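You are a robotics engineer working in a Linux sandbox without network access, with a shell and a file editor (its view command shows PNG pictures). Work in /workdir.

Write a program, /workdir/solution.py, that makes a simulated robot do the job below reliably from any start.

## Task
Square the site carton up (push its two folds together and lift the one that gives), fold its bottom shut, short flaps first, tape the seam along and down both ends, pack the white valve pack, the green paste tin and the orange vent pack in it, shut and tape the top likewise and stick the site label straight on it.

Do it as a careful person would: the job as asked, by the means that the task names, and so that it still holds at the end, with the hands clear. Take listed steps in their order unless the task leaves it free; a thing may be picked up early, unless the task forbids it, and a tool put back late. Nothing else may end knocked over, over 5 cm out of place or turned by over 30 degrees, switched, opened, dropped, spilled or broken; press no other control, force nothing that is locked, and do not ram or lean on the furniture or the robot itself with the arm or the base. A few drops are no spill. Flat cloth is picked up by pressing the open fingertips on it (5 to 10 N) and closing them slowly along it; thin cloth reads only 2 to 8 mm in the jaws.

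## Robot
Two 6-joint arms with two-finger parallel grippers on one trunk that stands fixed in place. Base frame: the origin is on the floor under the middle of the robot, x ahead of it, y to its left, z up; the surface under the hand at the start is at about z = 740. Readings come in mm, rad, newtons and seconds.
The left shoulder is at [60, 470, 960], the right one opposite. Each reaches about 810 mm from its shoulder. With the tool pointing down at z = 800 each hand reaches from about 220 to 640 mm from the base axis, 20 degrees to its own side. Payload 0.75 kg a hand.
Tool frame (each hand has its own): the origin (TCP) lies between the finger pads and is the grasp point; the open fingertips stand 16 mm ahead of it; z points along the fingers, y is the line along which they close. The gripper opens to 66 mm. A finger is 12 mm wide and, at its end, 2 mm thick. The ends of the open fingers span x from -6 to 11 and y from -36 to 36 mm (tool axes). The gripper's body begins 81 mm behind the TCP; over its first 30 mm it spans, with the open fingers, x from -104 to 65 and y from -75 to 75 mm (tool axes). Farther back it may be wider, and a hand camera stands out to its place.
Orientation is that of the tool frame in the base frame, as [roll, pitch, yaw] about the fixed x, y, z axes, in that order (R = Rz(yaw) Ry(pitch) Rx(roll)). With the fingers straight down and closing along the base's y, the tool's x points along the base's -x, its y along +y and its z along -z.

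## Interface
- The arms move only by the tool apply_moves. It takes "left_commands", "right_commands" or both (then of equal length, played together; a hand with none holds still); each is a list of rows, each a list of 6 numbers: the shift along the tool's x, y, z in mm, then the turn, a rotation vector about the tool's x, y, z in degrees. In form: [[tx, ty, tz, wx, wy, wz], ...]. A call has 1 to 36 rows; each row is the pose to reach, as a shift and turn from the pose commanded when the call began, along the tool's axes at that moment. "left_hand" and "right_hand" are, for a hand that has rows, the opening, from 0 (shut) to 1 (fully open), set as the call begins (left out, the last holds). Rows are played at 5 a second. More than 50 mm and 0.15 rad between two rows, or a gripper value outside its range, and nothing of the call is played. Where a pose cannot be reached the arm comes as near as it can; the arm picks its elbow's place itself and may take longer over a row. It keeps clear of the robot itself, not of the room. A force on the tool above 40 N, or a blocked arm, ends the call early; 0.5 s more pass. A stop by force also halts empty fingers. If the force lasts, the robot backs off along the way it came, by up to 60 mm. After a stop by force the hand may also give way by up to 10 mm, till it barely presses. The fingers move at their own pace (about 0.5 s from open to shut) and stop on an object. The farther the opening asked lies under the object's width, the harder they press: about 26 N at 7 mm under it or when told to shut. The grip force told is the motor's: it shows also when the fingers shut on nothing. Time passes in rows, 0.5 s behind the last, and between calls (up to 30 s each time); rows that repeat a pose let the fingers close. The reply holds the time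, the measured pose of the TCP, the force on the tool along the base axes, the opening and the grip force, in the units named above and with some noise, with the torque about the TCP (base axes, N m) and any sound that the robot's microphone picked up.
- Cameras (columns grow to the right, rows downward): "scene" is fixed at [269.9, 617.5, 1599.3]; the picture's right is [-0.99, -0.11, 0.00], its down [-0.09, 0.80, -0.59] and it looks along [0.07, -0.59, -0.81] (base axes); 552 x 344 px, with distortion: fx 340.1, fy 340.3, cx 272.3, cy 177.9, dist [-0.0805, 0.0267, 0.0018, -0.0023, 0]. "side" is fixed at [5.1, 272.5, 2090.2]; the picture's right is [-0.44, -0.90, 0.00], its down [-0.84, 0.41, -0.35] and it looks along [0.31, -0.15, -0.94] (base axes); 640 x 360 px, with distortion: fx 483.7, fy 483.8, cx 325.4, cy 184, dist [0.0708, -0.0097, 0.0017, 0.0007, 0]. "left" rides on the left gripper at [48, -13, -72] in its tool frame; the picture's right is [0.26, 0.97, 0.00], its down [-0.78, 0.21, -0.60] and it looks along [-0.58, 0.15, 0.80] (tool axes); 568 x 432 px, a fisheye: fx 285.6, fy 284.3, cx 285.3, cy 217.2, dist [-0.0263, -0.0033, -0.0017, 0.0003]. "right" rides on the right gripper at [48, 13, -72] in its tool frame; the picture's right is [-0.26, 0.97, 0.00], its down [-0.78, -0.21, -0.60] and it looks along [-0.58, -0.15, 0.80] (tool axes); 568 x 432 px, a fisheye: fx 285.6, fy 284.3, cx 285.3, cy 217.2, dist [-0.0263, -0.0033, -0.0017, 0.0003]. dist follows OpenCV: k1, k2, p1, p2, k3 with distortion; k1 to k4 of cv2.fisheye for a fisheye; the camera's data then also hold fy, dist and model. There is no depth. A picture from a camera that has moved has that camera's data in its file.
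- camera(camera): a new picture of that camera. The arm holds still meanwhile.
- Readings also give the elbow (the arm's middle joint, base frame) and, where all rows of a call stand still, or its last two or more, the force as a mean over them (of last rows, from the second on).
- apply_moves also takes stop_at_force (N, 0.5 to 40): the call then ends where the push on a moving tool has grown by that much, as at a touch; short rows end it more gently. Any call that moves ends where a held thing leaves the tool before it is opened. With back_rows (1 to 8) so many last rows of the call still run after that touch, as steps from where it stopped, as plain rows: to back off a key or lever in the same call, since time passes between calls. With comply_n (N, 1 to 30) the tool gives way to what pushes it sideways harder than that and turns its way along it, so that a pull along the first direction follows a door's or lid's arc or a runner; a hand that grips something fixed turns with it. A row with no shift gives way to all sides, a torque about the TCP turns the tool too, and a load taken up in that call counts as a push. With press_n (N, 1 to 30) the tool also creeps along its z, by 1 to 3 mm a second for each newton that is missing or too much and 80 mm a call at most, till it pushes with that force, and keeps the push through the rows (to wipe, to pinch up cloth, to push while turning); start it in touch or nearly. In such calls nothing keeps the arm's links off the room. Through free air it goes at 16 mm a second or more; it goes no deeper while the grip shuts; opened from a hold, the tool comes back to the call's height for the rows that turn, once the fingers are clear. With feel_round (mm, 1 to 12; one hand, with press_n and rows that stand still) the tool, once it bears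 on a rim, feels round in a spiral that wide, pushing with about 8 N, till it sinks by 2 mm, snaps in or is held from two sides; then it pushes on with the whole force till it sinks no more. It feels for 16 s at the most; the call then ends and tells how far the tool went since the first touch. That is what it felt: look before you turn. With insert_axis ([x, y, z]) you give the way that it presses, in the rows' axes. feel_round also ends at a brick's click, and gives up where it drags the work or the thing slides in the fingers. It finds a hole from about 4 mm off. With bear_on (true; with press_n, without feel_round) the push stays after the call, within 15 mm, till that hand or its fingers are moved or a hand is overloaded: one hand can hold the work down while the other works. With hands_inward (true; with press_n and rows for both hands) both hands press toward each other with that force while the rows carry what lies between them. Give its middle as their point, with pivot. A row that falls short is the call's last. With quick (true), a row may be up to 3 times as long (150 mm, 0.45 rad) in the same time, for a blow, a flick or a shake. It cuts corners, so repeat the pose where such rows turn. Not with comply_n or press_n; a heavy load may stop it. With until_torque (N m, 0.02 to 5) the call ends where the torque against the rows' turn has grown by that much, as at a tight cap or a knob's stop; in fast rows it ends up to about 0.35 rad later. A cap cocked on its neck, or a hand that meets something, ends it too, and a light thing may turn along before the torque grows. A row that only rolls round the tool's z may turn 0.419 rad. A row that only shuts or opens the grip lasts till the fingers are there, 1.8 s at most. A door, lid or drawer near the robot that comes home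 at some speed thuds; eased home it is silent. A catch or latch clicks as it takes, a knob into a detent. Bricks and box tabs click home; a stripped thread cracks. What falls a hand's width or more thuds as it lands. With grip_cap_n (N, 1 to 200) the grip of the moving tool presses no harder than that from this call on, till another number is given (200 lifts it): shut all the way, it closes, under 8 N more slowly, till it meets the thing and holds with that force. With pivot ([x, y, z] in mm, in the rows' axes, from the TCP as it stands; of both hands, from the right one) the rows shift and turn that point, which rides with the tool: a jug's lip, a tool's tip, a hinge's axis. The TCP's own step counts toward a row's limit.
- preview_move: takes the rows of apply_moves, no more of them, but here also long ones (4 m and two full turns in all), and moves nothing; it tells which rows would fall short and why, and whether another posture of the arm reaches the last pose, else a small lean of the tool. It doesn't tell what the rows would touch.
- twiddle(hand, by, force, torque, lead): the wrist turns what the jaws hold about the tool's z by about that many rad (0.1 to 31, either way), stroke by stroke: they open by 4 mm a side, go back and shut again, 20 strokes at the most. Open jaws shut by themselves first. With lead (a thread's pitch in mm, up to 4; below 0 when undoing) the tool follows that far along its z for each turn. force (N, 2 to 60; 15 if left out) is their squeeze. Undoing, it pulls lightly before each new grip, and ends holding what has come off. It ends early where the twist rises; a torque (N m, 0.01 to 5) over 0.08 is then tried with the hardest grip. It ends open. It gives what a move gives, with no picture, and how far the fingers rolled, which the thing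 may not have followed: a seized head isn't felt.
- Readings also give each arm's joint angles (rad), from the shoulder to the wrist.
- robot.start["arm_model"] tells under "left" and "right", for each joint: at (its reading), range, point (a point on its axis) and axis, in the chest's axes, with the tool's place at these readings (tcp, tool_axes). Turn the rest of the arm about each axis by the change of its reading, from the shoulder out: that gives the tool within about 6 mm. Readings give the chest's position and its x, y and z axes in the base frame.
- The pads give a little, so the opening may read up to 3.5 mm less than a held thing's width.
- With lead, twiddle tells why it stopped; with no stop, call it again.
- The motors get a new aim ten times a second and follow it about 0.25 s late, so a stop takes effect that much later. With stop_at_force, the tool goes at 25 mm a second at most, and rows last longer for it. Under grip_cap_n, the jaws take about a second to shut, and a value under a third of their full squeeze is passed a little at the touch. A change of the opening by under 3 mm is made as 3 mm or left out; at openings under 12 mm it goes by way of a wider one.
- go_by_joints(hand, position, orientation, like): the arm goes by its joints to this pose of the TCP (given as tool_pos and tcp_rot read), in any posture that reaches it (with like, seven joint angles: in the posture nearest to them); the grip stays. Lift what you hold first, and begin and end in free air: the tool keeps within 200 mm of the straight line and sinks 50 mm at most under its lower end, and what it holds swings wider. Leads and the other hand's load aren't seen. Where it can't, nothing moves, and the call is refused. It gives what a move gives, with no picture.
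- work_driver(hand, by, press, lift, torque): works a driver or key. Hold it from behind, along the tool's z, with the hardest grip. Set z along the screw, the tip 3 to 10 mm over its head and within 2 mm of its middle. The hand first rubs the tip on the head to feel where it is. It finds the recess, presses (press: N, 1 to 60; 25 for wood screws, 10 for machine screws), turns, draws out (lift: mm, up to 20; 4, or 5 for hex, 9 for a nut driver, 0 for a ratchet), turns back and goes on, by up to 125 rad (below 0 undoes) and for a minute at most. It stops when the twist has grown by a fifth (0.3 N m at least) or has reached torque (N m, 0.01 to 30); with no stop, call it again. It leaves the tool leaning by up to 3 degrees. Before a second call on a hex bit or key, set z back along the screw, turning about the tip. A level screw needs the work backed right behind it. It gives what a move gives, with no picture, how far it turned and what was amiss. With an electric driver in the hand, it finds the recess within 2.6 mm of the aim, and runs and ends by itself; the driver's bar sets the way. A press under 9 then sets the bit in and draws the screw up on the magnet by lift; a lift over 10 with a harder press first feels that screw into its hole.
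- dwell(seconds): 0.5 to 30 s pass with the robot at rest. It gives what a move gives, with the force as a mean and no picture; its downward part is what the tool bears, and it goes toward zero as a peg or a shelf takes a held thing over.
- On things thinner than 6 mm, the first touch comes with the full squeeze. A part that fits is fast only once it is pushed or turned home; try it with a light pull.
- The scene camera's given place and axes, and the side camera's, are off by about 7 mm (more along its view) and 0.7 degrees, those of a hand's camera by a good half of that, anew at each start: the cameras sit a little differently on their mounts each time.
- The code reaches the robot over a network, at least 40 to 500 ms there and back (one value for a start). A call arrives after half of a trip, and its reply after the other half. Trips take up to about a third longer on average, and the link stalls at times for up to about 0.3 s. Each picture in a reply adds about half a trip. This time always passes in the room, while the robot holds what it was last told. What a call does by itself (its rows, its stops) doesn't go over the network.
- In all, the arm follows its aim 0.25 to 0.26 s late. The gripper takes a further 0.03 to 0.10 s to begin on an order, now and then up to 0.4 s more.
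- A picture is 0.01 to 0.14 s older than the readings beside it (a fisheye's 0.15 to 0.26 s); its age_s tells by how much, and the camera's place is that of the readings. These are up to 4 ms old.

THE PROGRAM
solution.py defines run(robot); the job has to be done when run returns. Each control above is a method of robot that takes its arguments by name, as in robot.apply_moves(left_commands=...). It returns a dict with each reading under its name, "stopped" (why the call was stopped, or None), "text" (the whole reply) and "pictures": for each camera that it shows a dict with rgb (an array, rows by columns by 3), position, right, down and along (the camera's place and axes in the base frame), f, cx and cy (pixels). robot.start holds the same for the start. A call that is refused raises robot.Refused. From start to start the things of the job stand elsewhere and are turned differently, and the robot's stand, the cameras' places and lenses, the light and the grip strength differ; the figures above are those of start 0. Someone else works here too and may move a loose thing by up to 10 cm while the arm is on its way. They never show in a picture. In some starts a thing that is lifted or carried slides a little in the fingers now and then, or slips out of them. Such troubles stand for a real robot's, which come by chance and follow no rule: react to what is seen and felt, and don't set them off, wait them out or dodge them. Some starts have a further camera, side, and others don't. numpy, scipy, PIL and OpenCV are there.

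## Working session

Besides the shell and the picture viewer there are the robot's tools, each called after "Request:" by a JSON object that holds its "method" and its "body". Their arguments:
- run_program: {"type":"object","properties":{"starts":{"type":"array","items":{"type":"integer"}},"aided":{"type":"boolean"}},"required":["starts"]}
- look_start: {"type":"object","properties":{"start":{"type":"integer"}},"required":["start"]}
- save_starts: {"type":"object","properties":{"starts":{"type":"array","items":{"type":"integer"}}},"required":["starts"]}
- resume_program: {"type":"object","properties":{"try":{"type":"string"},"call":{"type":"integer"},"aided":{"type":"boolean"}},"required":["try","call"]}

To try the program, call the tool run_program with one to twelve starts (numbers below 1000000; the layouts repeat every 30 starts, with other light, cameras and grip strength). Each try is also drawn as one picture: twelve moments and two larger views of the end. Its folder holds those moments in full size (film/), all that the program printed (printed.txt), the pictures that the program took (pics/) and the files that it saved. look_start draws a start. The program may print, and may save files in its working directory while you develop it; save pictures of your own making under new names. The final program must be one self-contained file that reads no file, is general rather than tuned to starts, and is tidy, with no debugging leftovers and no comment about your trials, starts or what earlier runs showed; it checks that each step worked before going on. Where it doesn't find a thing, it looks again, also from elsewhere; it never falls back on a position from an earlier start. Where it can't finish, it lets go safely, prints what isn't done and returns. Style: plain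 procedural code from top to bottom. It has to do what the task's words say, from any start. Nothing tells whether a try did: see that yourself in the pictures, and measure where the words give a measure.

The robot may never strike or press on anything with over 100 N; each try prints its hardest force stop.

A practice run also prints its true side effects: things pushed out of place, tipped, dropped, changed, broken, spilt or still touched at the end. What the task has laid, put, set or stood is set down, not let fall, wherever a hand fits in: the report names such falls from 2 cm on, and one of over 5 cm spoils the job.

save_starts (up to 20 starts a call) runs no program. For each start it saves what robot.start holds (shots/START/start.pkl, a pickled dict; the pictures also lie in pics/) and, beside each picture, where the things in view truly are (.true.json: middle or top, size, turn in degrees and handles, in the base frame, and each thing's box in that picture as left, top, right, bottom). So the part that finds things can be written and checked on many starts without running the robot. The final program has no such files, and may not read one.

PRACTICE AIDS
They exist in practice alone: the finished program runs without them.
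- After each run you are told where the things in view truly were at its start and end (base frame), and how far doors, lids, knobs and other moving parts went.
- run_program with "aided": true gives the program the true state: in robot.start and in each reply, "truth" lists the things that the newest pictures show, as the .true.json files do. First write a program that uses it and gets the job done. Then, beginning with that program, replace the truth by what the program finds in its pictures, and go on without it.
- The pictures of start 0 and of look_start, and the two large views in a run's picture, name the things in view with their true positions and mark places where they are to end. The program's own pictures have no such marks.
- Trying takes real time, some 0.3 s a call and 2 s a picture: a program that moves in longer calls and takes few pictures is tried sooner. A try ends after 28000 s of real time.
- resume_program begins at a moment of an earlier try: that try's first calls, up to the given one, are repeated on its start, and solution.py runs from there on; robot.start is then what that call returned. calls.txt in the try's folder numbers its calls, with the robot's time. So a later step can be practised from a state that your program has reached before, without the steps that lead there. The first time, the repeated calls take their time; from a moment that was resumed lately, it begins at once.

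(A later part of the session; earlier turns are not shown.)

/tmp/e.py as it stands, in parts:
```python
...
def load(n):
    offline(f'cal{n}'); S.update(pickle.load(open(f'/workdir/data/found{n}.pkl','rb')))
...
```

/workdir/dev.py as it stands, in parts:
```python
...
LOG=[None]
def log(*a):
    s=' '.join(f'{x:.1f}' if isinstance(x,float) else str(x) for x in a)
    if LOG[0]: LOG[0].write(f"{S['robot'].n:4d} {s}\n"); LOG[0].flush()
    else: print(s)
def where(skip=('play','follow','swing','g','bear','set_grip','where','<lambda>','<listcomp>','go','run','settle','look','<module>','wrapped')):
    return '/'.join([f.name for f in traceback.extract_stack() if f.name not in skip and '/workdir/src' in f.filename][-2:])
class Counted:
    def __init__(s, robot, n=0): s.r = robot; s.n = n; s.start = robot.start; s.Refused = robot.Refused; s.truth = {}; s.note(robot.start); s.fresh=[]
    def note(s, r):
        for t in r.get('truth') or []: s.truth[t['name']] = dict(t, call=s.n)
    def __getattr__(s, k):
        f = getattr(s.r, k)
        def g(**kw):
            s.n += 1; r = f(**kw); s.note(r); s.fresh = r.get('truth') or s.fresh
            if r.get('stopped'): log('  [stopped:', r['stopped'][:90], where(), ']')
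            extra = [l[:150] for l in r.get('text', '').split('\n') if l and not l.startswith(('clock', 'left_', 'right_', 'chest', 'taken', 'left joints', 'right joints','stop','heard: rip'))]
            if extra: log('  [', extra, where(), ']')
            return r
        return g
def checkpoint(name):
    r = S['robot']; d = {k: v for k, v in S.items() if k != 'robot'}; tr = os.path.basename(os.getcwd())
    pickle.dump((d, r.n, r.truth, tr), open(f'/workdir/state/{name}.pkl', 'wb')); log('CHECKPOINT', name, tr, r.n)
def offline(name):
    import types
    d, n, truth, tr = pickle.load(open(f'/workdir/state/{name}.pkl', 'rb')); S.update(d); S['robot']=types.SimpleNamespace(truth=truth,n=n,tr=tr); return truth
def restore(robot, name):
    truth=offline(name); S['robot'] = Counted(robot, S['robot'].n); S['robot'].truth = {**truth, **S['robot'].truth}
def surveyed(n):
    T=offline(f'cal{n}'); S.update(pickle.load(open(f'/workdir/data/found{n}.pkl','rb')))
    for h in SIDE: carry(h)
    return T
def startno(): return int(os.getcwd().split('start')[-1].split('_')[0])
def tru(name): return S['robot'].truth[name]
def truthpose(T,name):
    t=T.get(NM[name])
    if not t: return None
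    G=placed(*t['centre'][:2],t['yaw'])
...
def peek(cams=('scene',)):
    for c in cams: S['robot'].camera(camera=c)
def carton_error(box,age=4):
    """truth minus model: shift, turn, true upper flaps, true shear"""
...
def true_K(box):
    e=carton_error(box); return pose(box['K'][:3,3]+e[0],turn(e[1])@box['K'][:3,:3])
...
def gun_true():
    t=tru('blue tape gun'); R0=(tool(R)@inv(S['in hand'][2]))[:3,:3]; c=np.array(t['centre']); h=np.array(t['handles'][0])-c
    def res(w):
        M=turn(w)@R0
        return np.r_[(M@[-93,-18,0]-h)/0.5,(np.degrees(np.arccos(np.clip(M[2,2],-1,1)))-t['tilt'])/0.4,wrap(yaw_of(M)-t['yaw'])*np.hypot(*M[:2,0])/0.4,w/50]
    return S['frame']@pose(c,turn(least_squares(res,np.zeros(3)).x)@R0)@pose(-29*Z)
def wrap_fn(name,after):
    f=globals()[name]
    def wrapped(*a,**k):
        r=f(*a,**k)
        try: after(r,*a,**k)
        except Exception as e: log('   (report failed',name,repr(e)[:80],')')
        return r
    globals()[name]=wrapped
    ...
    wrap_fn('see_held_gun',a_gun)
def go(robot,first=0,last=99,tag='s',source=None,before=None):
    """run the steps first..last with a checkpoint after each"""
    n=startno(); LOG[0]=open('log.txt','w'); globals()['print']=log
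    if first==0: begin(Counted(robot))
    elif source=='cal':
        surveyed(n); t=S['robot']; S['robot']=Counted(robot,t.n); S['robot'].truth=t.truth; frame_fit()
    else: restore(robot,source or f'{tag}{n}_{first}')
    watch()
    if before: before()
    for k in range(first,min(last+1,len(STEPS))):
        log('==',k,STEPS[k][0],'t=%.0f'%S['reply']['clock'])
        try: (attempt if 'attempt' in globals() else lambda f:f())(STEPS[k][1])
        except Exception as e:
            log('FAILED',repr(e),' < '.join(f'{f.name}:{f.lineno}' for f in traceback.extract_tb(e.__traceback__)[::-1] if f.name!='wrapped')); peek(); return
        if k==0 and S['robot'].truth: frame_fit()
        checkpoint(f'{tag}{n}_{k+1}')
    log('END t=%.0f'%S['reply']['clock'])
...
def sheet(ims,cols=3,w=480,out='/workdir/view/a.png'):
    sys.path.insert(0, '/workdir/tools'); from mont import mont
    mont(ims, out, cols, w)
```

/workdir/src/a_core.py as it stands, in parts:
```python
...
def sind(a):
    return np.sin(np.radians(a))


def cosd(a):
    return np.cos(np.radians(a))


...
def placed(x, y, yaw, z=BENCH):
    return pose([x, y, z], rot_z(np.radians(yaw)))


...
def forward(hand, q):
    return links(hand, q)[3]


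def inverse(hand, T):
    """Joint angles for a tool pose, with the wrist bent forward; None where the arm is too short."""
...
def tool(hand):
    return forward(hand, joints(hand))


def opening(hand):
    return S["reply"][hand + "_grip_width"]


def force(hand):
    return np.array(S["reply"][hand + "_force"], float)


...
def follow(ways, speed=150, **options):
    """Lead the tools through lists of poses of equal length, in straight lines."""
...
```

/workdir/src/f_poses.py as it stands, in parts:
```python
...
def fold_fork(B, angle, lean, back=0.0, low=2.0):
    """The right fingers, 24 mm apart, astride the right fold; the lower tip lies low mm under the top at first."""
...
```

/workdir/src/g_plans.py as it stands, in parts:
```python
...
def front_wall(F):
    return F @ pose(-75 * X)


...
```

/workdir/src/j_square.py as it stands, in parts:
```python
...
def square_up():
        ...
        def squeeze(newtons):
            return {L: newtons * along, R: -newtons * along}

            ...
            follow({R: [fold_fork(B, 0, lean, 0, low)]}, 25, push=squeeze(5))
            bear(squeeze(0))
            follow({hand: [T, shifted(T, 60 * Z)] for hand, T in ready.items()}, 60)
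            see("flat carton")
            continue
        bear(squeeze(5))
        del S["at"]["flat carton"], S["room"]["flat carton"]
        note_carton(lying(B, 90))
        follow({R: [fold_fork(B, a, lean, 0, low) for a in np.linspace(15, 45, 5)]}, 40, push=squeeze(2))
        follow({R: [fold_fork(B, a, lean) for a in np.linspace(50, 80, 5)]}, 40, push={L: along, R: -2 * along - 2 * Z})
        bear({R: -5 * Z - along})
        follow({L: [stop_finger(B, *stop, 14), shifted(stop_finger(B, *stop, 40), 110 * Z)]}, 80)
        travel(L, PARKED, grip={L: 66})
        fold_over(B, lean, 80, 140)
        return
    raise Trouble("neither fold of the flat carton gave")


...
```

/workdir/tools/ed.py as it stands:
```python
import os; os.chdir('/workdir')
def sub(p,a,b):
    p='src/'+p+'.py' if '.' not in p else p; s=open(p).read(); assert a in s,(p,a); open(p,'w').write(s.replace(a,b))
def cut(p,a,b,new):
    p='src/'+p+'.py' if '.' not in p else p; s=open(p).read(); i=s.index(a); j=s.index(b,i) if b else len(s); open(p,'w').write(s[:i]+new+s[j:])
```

View /workdir/view/a.png

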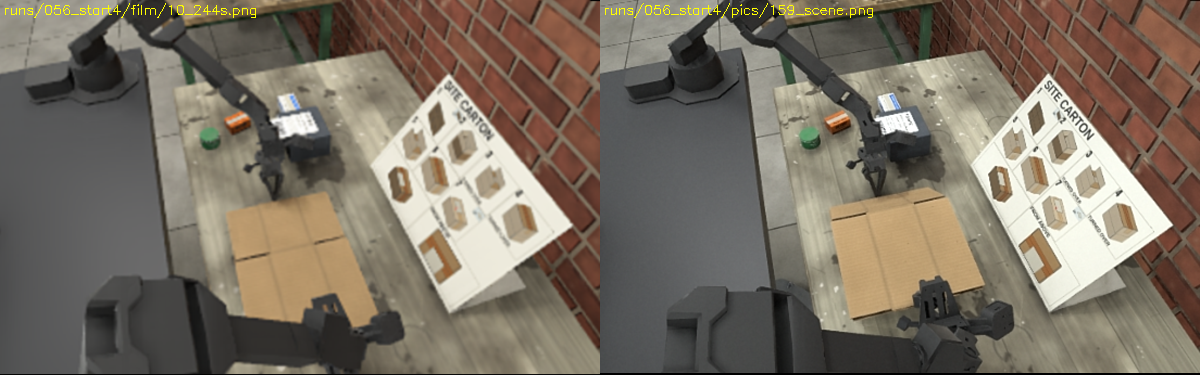

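```bash
cd /workdir && df -h . | tail -1 && python - <<'EOF'
import sys; sys.path.insert(0,'/workdir/tools')
from ed import *
cut('dev.py','    def __getattr__(s, k):','def checkpoint','''    def __getattr__(s, k):
        f = getattr(s.r, k)
        def g(**kw):
            s.n += 1; os.makedirs('replies',exist_ok=True)
            if s.n<=REPLAY[1]:
                src=os.path.realpath(f'/workdir/runs/{REPLAY[0]}/replies/{s.n}.pkl'); kind,r=pickle.load(open(src,'rb')); os.symlink(src,f'replies/{s.n}.pkl')
                assert kind==k,f'replay differs at {s.n}: {kind} was recorded, {k} is asked'
            else:
                r = f(**kw); r={a:b for a,b in r.items() if a!='pictures' or k=='camera'}; pickle.dump((k,r),open(f'replies/{s.n}.pkl','wb'))
            s.note(r); s.fresh = r.get('truth') or s.fresh
            if r.get('stopped'): log('  [stopped:', r['stopped'][:90], where(), ']')
            extra = [l[:150] for l in r.get('text', '').split('\\n') if l and not l.startswith(('clock', 'left_', 'right_', 'chest', 'taken', 'left joints', 'right joints','stop','heard: rip'))]
            if extra: log('  [', extra, where(), ']')
            fr=[x for x in traceback.extract_stack() if '/workdir/src' in x.filename and x.name not in SKIP]
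            t=f"{s.n} {k[:6]} {fr[-1].name if fr else ''}:{fr[-1].lineno if fr else ''} "+(kw.get('camera') or '')
            for h in SIDE:
                if h+'_commands' in kw: t+=f" {h[0].upper()}{len(kw[h+'_commands'])} {np.array(r[h+'_tool_pos']).round()} F{np.array(r[h+'_force']).round()} w{r[h+'_grip_width']}"
            open('trace.txt','a').write(t+' '+' '.join(l for l in r.get('text','').split('\\n') if l.startswith('heard'))+'\\n')
            return r
        return g
REPLAY=['',0]
def live(): return S['robot'].n>=REPLAY[1]
''')
cut('dev.py','def where(','class Counted','''SKIP=('play','follow','swing','g','bear','set_grip','where','<lambda>','<listcomp>','go','run','settle','look','<module>','wrapped')
def where():
    return '/'.join([f.name for f in traceback.extract_stack() if f.name not in SKIP and '/workdir/src' in f.filename][-2:])
''')
sub('dev.py',"def go(robot,first=0,last=99,tag='s',source=None,before=None):","def go(robot,first=0,last=99,tag='s',source=None,before=None,replay=('',0)):")
sub('dev.py',"    n=startno(); LOG[0]","    REPLAY[:]=replay; n=startno(); LOG[0]")
sub('dev.py',"KEEP=[]","""def spy(*names):
    \"\"\"after each live move made directly by these functions, take a picture and log the truth\"\"\"
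    def after(r,paths,*a,**k):
        fr=[x for x in traceback.extract_stack() if '/workdir/src' in x.filename and x.name not in SKIP]
        if fr[-1].name not in names: return
        if not live() and pickle.load(open(f"/workdir/runs/{REPLAY[0]}/replies/{S['robot'].n+1}.pkl",'rb'))[0]!='camera': return
        peek(); T=S['robot'].truth; t=T['site carton']; e=carton_error(S['carton'],0) if 'carton' in S and fr[-1].name!='square_up' else None
        s=f"   {fr[-1].name}:{fr[-1].lineno}"+''.join(f" {h[0].upper()} lag{gap(forward(h,S['aim'][h]),tool(h))[:3]} F{force(h).round()} w{opening(h)}" for h in paths)
        w=max((T[k] for k in('site carton left wall','site carton right wall')),key=lambda t:t['call'])['now']
        if e and fr[-1].name!='fold_over': s+=f" K{e[0].round()}{e[1].round()} up{e[2].round()} sh{e[4]:.0f}"
        else: s+=f" C{t['centre']} y{t['yaw']} t{t['tilt']} wall {w}"
        if S.get('in hand',(0,0))[1]=='tape gun' and 'carton' in S and T['blue tape gun']['call']==S['robot'].n:
            K=true_K(S['carton']) if e else S['carton']['K']; G=inv(K)@gun_true(); s+=f" roller{at(G,ROLLER)} pitch {np.degrees(np.arctan2(-G[2,0],G[2,1])):.0f} yaw {np.degrees(np.arcsin(G[1,0])):.0f} rips {S['rips']}"
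        log(s)
    wrap_fn('play',after)""")
EOF
cat > /tmp/t6.py <<'EOF'
import sys; sys.path.insert(0,'/workdir')
from dev import *
surveyed(4); B=front_wall(placed(426,-208,-91))
for a in (0,15,30,45,50,57,65,80): T=fold_fork(B,a,0); print(a,np.degrees(inverse(R,T)),at(inv(B)@T,[[3,-12,16],[3,12,16]]).round(1)[:,[0,2]].ravel(),'corner',110+150*cosd(a),7+150*sind(a))
EOF
python /tmp/t6.py
```

```text
/dev/vda        252G  3.3G   78G   4% /
0 [ -0.6  28.7 117.4  39.9  41.1 -31.8] [260.    5.  238.2  15.1] corner 260.0 7.0
15 [ -3.7  25.7 117.4  45.4  48.8 -36.9] [254.1  36.3 233.9  49.2] corner 254.88887394336024 45.82285676537811
30 [ -4.3  23.5 117.2  51.2  55.3 -39.6] [234.2  66.6 215.8  82. ] corner 239.9038105676658 81.99999999999999
45 [ -3.4  21.9 117.1  57.5  60.6 -41.1] [206.8  95.4 190.6 113.1] corner 216.06601717798213 113.06601717798212
50 [ -3.1  21.7 117.1  59.7  62.3 -41.8] [198.5 103.5 183.1 121.9] corner 206.4181414529809 121.9066664678467
57 [ -1.2  20.1 116.9  60.   62.  -39.3] [186.2 114.4 170.8 132.8] corner 191.69585525225406 132.8005851918136
65 [  1.3  18.7 116.5  60.5  61.4 -36.6] [170.3 124.6 154.9 142.9] corner 173.3927392611049 142.94616805549748
80 [  6.5  17.5 115.4  62.   59.2 -32.2] [137.  136.3 121.5 154.7] corner 136.04722665003956 154.7211629518312
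```

```bash
cd /workdir && python - <<'EOF'
import sys; sys.path.insert(0,'/workdir/tools')
from ed import *
sub('j_square','''        follow({R: [fold_fork(B, a, lean, 0, low) for a in np.linspace(15, 45, 5)]}, 40, push=squeeze(2))
        follow({R: [fold_fork(B, a, lean) for a in np.linspace(50, 80, 5)]}, 40, push={L: along, R: -2 * along - 2 * Z})
''','''        for a in np.linspace(15, 45, 4):
            follow({R: [fold_fork(B, a, lean, 0, low)]}, 40, push=squeeze(2))
        for a in np.linspace(50, 80, 4):
            follow({R: [fold_fork(B, a, lean)]}, 40, push={L: along, R: -2 * along - 2 * Z})
''')
EOF
cat > solution.py <<'EOF'
import sys; sys.path.insert(0,'/workdir')
from dev import *
def run(robot): go(robot,1,3,source='cal',before=lambda:spy('square_up','fold_over','fold_short','fold_back_flap','fold_front_flap'))
EOF
```

```text
(no output)
```

Request:
{"method": "resume_program", "body": {"try": "007_start4", "call": 48, "aided": true}}

```text
start 4: the program ran to its end; ended at 282 s after 112 calls; force stops 1, the hardest at 40 N; side effects: site carton back is still touched; site carton right is still touched; picture: runs/057_start4/film.png
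truly, at the start (base frame, mm): site carton middle [415.0, -75.0, 742.0], turned -90.0 degrees; white valve pack middle [558.0, 272.0, 759.0], turned -89.0 degrees; site carton inside top [370.0, -75.0, 818.0], turned -90.0 degrees; green paste tin middle [315.0, 92.0, 758.0], turned 2.0 degrees; orange vent pack middle [402.0, 265.0, 756.0], turned -163.0 degrees; site label middle [530.0, 150.0, 815.0], turned -90.0 degrees; label feeder middle [556.0, 150.0, 777.0], turned -90.0 degrees; site carton left bottom flap middle [330.0, -40.0, 748.0], turned to 0.0 degrees (shut 90.0, open 0.0); site carton front bottom flap middle [326.0, -75.0, 742.0], turned to 0.0 degrees (shut 90.0, open 0.0); site carton back bottom flap middle [326.0, -225.0, 751.0], turned to 0.0 degrees (shut 90.0, open 0.0); site carton left wall middle [415.0, -40.0, 748.0], turned to 2.0 degrees (shut 90.0, open 0.0); site carton right bottom flap middle [330.0, -260.0, 744.0], turned to -0.0 degrees (shut 90.0, open 0.0); site carton back wall middle [415.0, -225.0, 751.0], turned to 178.0 degrees (shut 90.0, open 0.0); site carton right wall middle [415.0, -260.0, 744.0], turned to 2.0 degrees (shut 90.0, open 0.0); site carton left top flap middle [500.0, -40.0, 748.0], turned to 0.0 degrees (shut 90.0, open 0.0); site carton front top flap middle [504.0, -75.0, 742.0], turned to 0.0 degrees (shut 90.0, open 0.0)
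truly, at the end (base frame, mm): site carton middle [455.0, -5.0, 799.0], turned -89.0 degrees; white valve pack middle [558.0, 272.0, 759.0], turned -89.0 degrees; site carton inside top [411.0, 34.0, 865.0], turned -89.0 degrees; green paste tin middle [318.0, 221.0, 758.0], turned 27.0 degrees; orange vent pack middle [402.0, 265.0, 756.0], turned -163.0 degrees; site label middle [530.0, 150.0, 815.0], turned -90.0 degrees; site carton right wall middle [459.0, -162.0, 897.0], turned to 2.0 degrees (shut 90.0, open 0.0); site carton back wall middle [458.0, -129.0, 885.0], turned to 178.0 degrees (shut 90.0, open 0.0); site carton right top flap middle [543.0, -161.0, 896.0], turned to -0.0 degrees (shut 90.0, open 0.0); site carton back top flap middle [547.0, -127.0, 884.0], turned to 0.0 degrees (shut 90.0, open 0.0); site carton right bottom flap middle [374.0, -163.0, 898.0], turned to -0.0 degrees (shut 90.0, open 0.0); site carton back bottom flap middle [369.0, -130.0, 886.0], turned to 0.0 degrees (shut 90.0, open 0.0); site carton front top flap middle [544.0, -4.0, 798.0], turned to -0.5 degrees (shut 90.0, open 0.0); site carton front bottom flap middle [366.0, -6.0, 800.0], turned to 0.0 degrees (shut 90.0, open 0.0); site carton left wall middle [455.0, 28.0, 786.0], turned to 2.0 degrees (shut 90.0, open 0.0); site carton left top flap middle [540.0, 29.0, 785.0], turned to 0.9 degrees (shut 90.0, open 0.0)
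truly, parts that move: site carton left bottom flap turns from 90 (shut) to 0 (open) degrees: 0 at the start, 0 to 0 on the way, 0 at the end; site carton front bottom flap turns from 90 (shut) to 0 (open) degrees: 0 at the start, 0 to 0 on the way, 0 at the end; site carton back bottom flap turns from 90 (shut) to 0 (open) degrees: 0 at the start, 0 to 0 on the way, 0 at the end; site carton left wall turns from 90 (shut) to 0 (open) degrees: 2 at the start, 2 to 2 on the way, 2 at the end; site carton right bottom flap turns from 90 (shut) to 0 (open) degrees: -0 at the start, -0 to -0 on the way, -0 at the end; site carton back wall turns from 90 (shut) to 0 (open) degrees: 178 at the start, 178 to 178 on the way, 178 at the end; site carton right wall turns from 90 (shut) to 0 (open) degrees: 2 at the start, 2 to 2 on the way, 2 at the end; site carton left top flap turns from 90 (shut) to 0 (open) degrees: 0 at the start, 0 to 0.9 on the way, 0.9 at the end
```

```bash
cd /workdir && cat runs/057_start4/log.txt | tail -n +9 | cut -c1-200
```

```text
 111 prepare_squaring flat carton True [ 429. -210.] -92 err [-0.9  0.1] -0.2
 115 square_up flat carton True [ 426. -208.] -91 err [ 1.4 -1.9] -1.1
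 117    square_up:68 L lag[0. 0. 0.] F[-7.  7.  4.] w0.0 R lag[0. 0. 0.] F[-1. -1.  3.] w24.1 C[434.0, -132.0, 742.0] y-92.0 t0 wall 2.0
 119    square_up:69 L lag[0. 0. 0.] F[-5.  5.  3.] w0.0 R lag[0. 0. 0.] F[-5. -0.  3.] w24.1 C[434.0, -132.0, 742.0] y-92.0 t0 wall 2.0
 121    square_up:69 L lag[0. 0. 0.] F[-4.  4.  3.] w0.0 R lag[0. 0. 0.] F[-3.  1. -2.] w24.1 C[434.0, -132.0, 742.0] y-92.0 t0 wall 2.0
 123    square_up:69 L lag[0. 0. 0.] F[ 3. -2.  3.] w0.0 C[434.0, -132.0, 742.0] y-92.0 t0 wall 2.0
 125    square_up:77 L lag[ 1.7 -0.2  2. ] F[-8.  8.  3.] w0.0 R lag[ 0.2 -0.2 -0.4] F[ 3. -1. -4.] w24.4 C[434.0, -131.0, 742.0] y-92.0 t0 wall 2.0
 127    square_up:78 L lag[ 0.5 -1.2  2.2] F[-2.  8.  2.] w0.0 R lag[ 0.9  1.7 -0.5] F[ 4. -6. -3.] w25.2 C[434.0, -130.0, 742.0] y-92.0 t0 wall 2.0
 129    square_up:80 R lag[-0.9  1.1 -0.1] F[ 2. -5. -6.] w25.2 C[433.0, -130.0, 751.0] y-92.0 t5 wall 2.0
 131    square_up:82 L lag[-0.8 -2.6  2.3] F[ 0. 13.  4.] w0.0 R lag[-0.4  2.1  1.5] F[  4. -12.  -4.] w26.3 C[433.0, -131.0, 751.0] y-92.0 t5 wall 2.0
 133    square_up:82 L lag[-0.9 -2.9  2.4] F[ 5. 15.  4.] w0.0 R lag[-0.3  2.6  2. ] F[  4. -17.  -4.] w27.4 C[433.0, -131.0, 751.0] y-92.0 t5 wall 2.0
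 135    square_up:82 L lag[-1.2 -3.1  2.6] F[ 5. 20.  2.] w0.0 R lag[0.7 2.8 3.8] F[  4. -21.  -3.] w28.1 C[433.0, -131.0, 752.0] y-92.0 t5 wall 2.0
 137    square_up:92 L lag[-1.2 -3.1  2.2] F[-3.  8.  3.] w0.0 R lag[0.8 0.6 3.5] F[ 2. -5. -4.] w25.2 C[433.0, -131.0, 752.0] y-92.0 t5 wall 2.0
 139    square_up:96 R lag[ 0.7 -4.3  0.2] F[-3. -5.  2.] w25.2 C[433.0, -131.0, 751.0] y-92.0 t5 wall 2.0
 141    square_up:96 R lag[ 0.1 -3.1  0.4] F[ 0. -2.  1.] w24.8 C[432.0, -132.0, 761.0] y-91.0 t10 wall 2.0
 143    square_up:96 R lag[ 4.5 -7.2  2.7] F[ 0. -5. -2.] w21.5 C[434.0, -129.0, 769.0] y-91.0 t14 wall 2.0
 145    square_up:96 R lag[1.1 0.2 2. ] F[-0. -1. -4.] w24.1 C[429.0, -131.0, 778.0] y-91.0 t19 wall 2.0
 147    square_up:98 R lag[0.6 1.6 1.5] F[ 2. -1. -5.] w23.7 C[427.0, -132.0, 781.0] y-90.0 t21 wall 2.0
 149    square_up:98 R lag[-2.1  2.5  0.3] F[ 1. -2. -6.] w23.7 C[427.0, -130.0, 787.0] y-91.0 t24 wall 2.0
 151    square_up:98 R lag[-1.9  2.3 -0.6] F[ 0. -1. -5.] w23.7 C[427.0, -127.0, 793.0] y-91.0 t28 wall 2.0
 153    square_up:98 R lag[ 2.  -6.3  1.3] F[-0. -5. -2.] w24.1 C[430.0, -122.0, 796.0] y-91.0 t30 wall 2.0
 155    square_up:99 R lag[ 3.7 -6.   2. ] F[ 3. -4. -1.] w24.1 C[431.0, -122.0, 796.0] y-91.0 t30 wall 2.0
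 157    square_up:100 L lag[0. 0. 0.] F[ 9. -8. -4.] w0.0 C[429.0, -115.0, 796.0] y-91.0 t30 wall 2.0
 159   [stopped: stopped in row 24 (right hand): the force on the tool passed its limit at 40 N (the readin square_up/fold_over ]
 159 FAILED Trouble('stopped in row 24 (right hand): the force on the tool passed its limit at 40 N (the readings are from after the stop); the commanded pose is now the measured one') play:280 < foll
```

```bash
cd /workdir && ls && wc -l src/*.py dev.py
```

```text
__pycache__
data
dev.py
old
pics
runs
shots
solution.py
src
start0
state
tools
view
   536 src/a_core.py
   171 src/b_room.py
    54 src/c_carton.py
   170 src/d_sight.py
   120 src/e_things.py
   116 src/f_poses.py
   247 src/g_plans.py
    94 src/h_look.py
   185 src/i_goods.py
   149 src/j_square.py
   154 src/k_fold.py
    89 src/l_pack.py
    25 src/z_run.py
   164 dev.py
  2274 total
```

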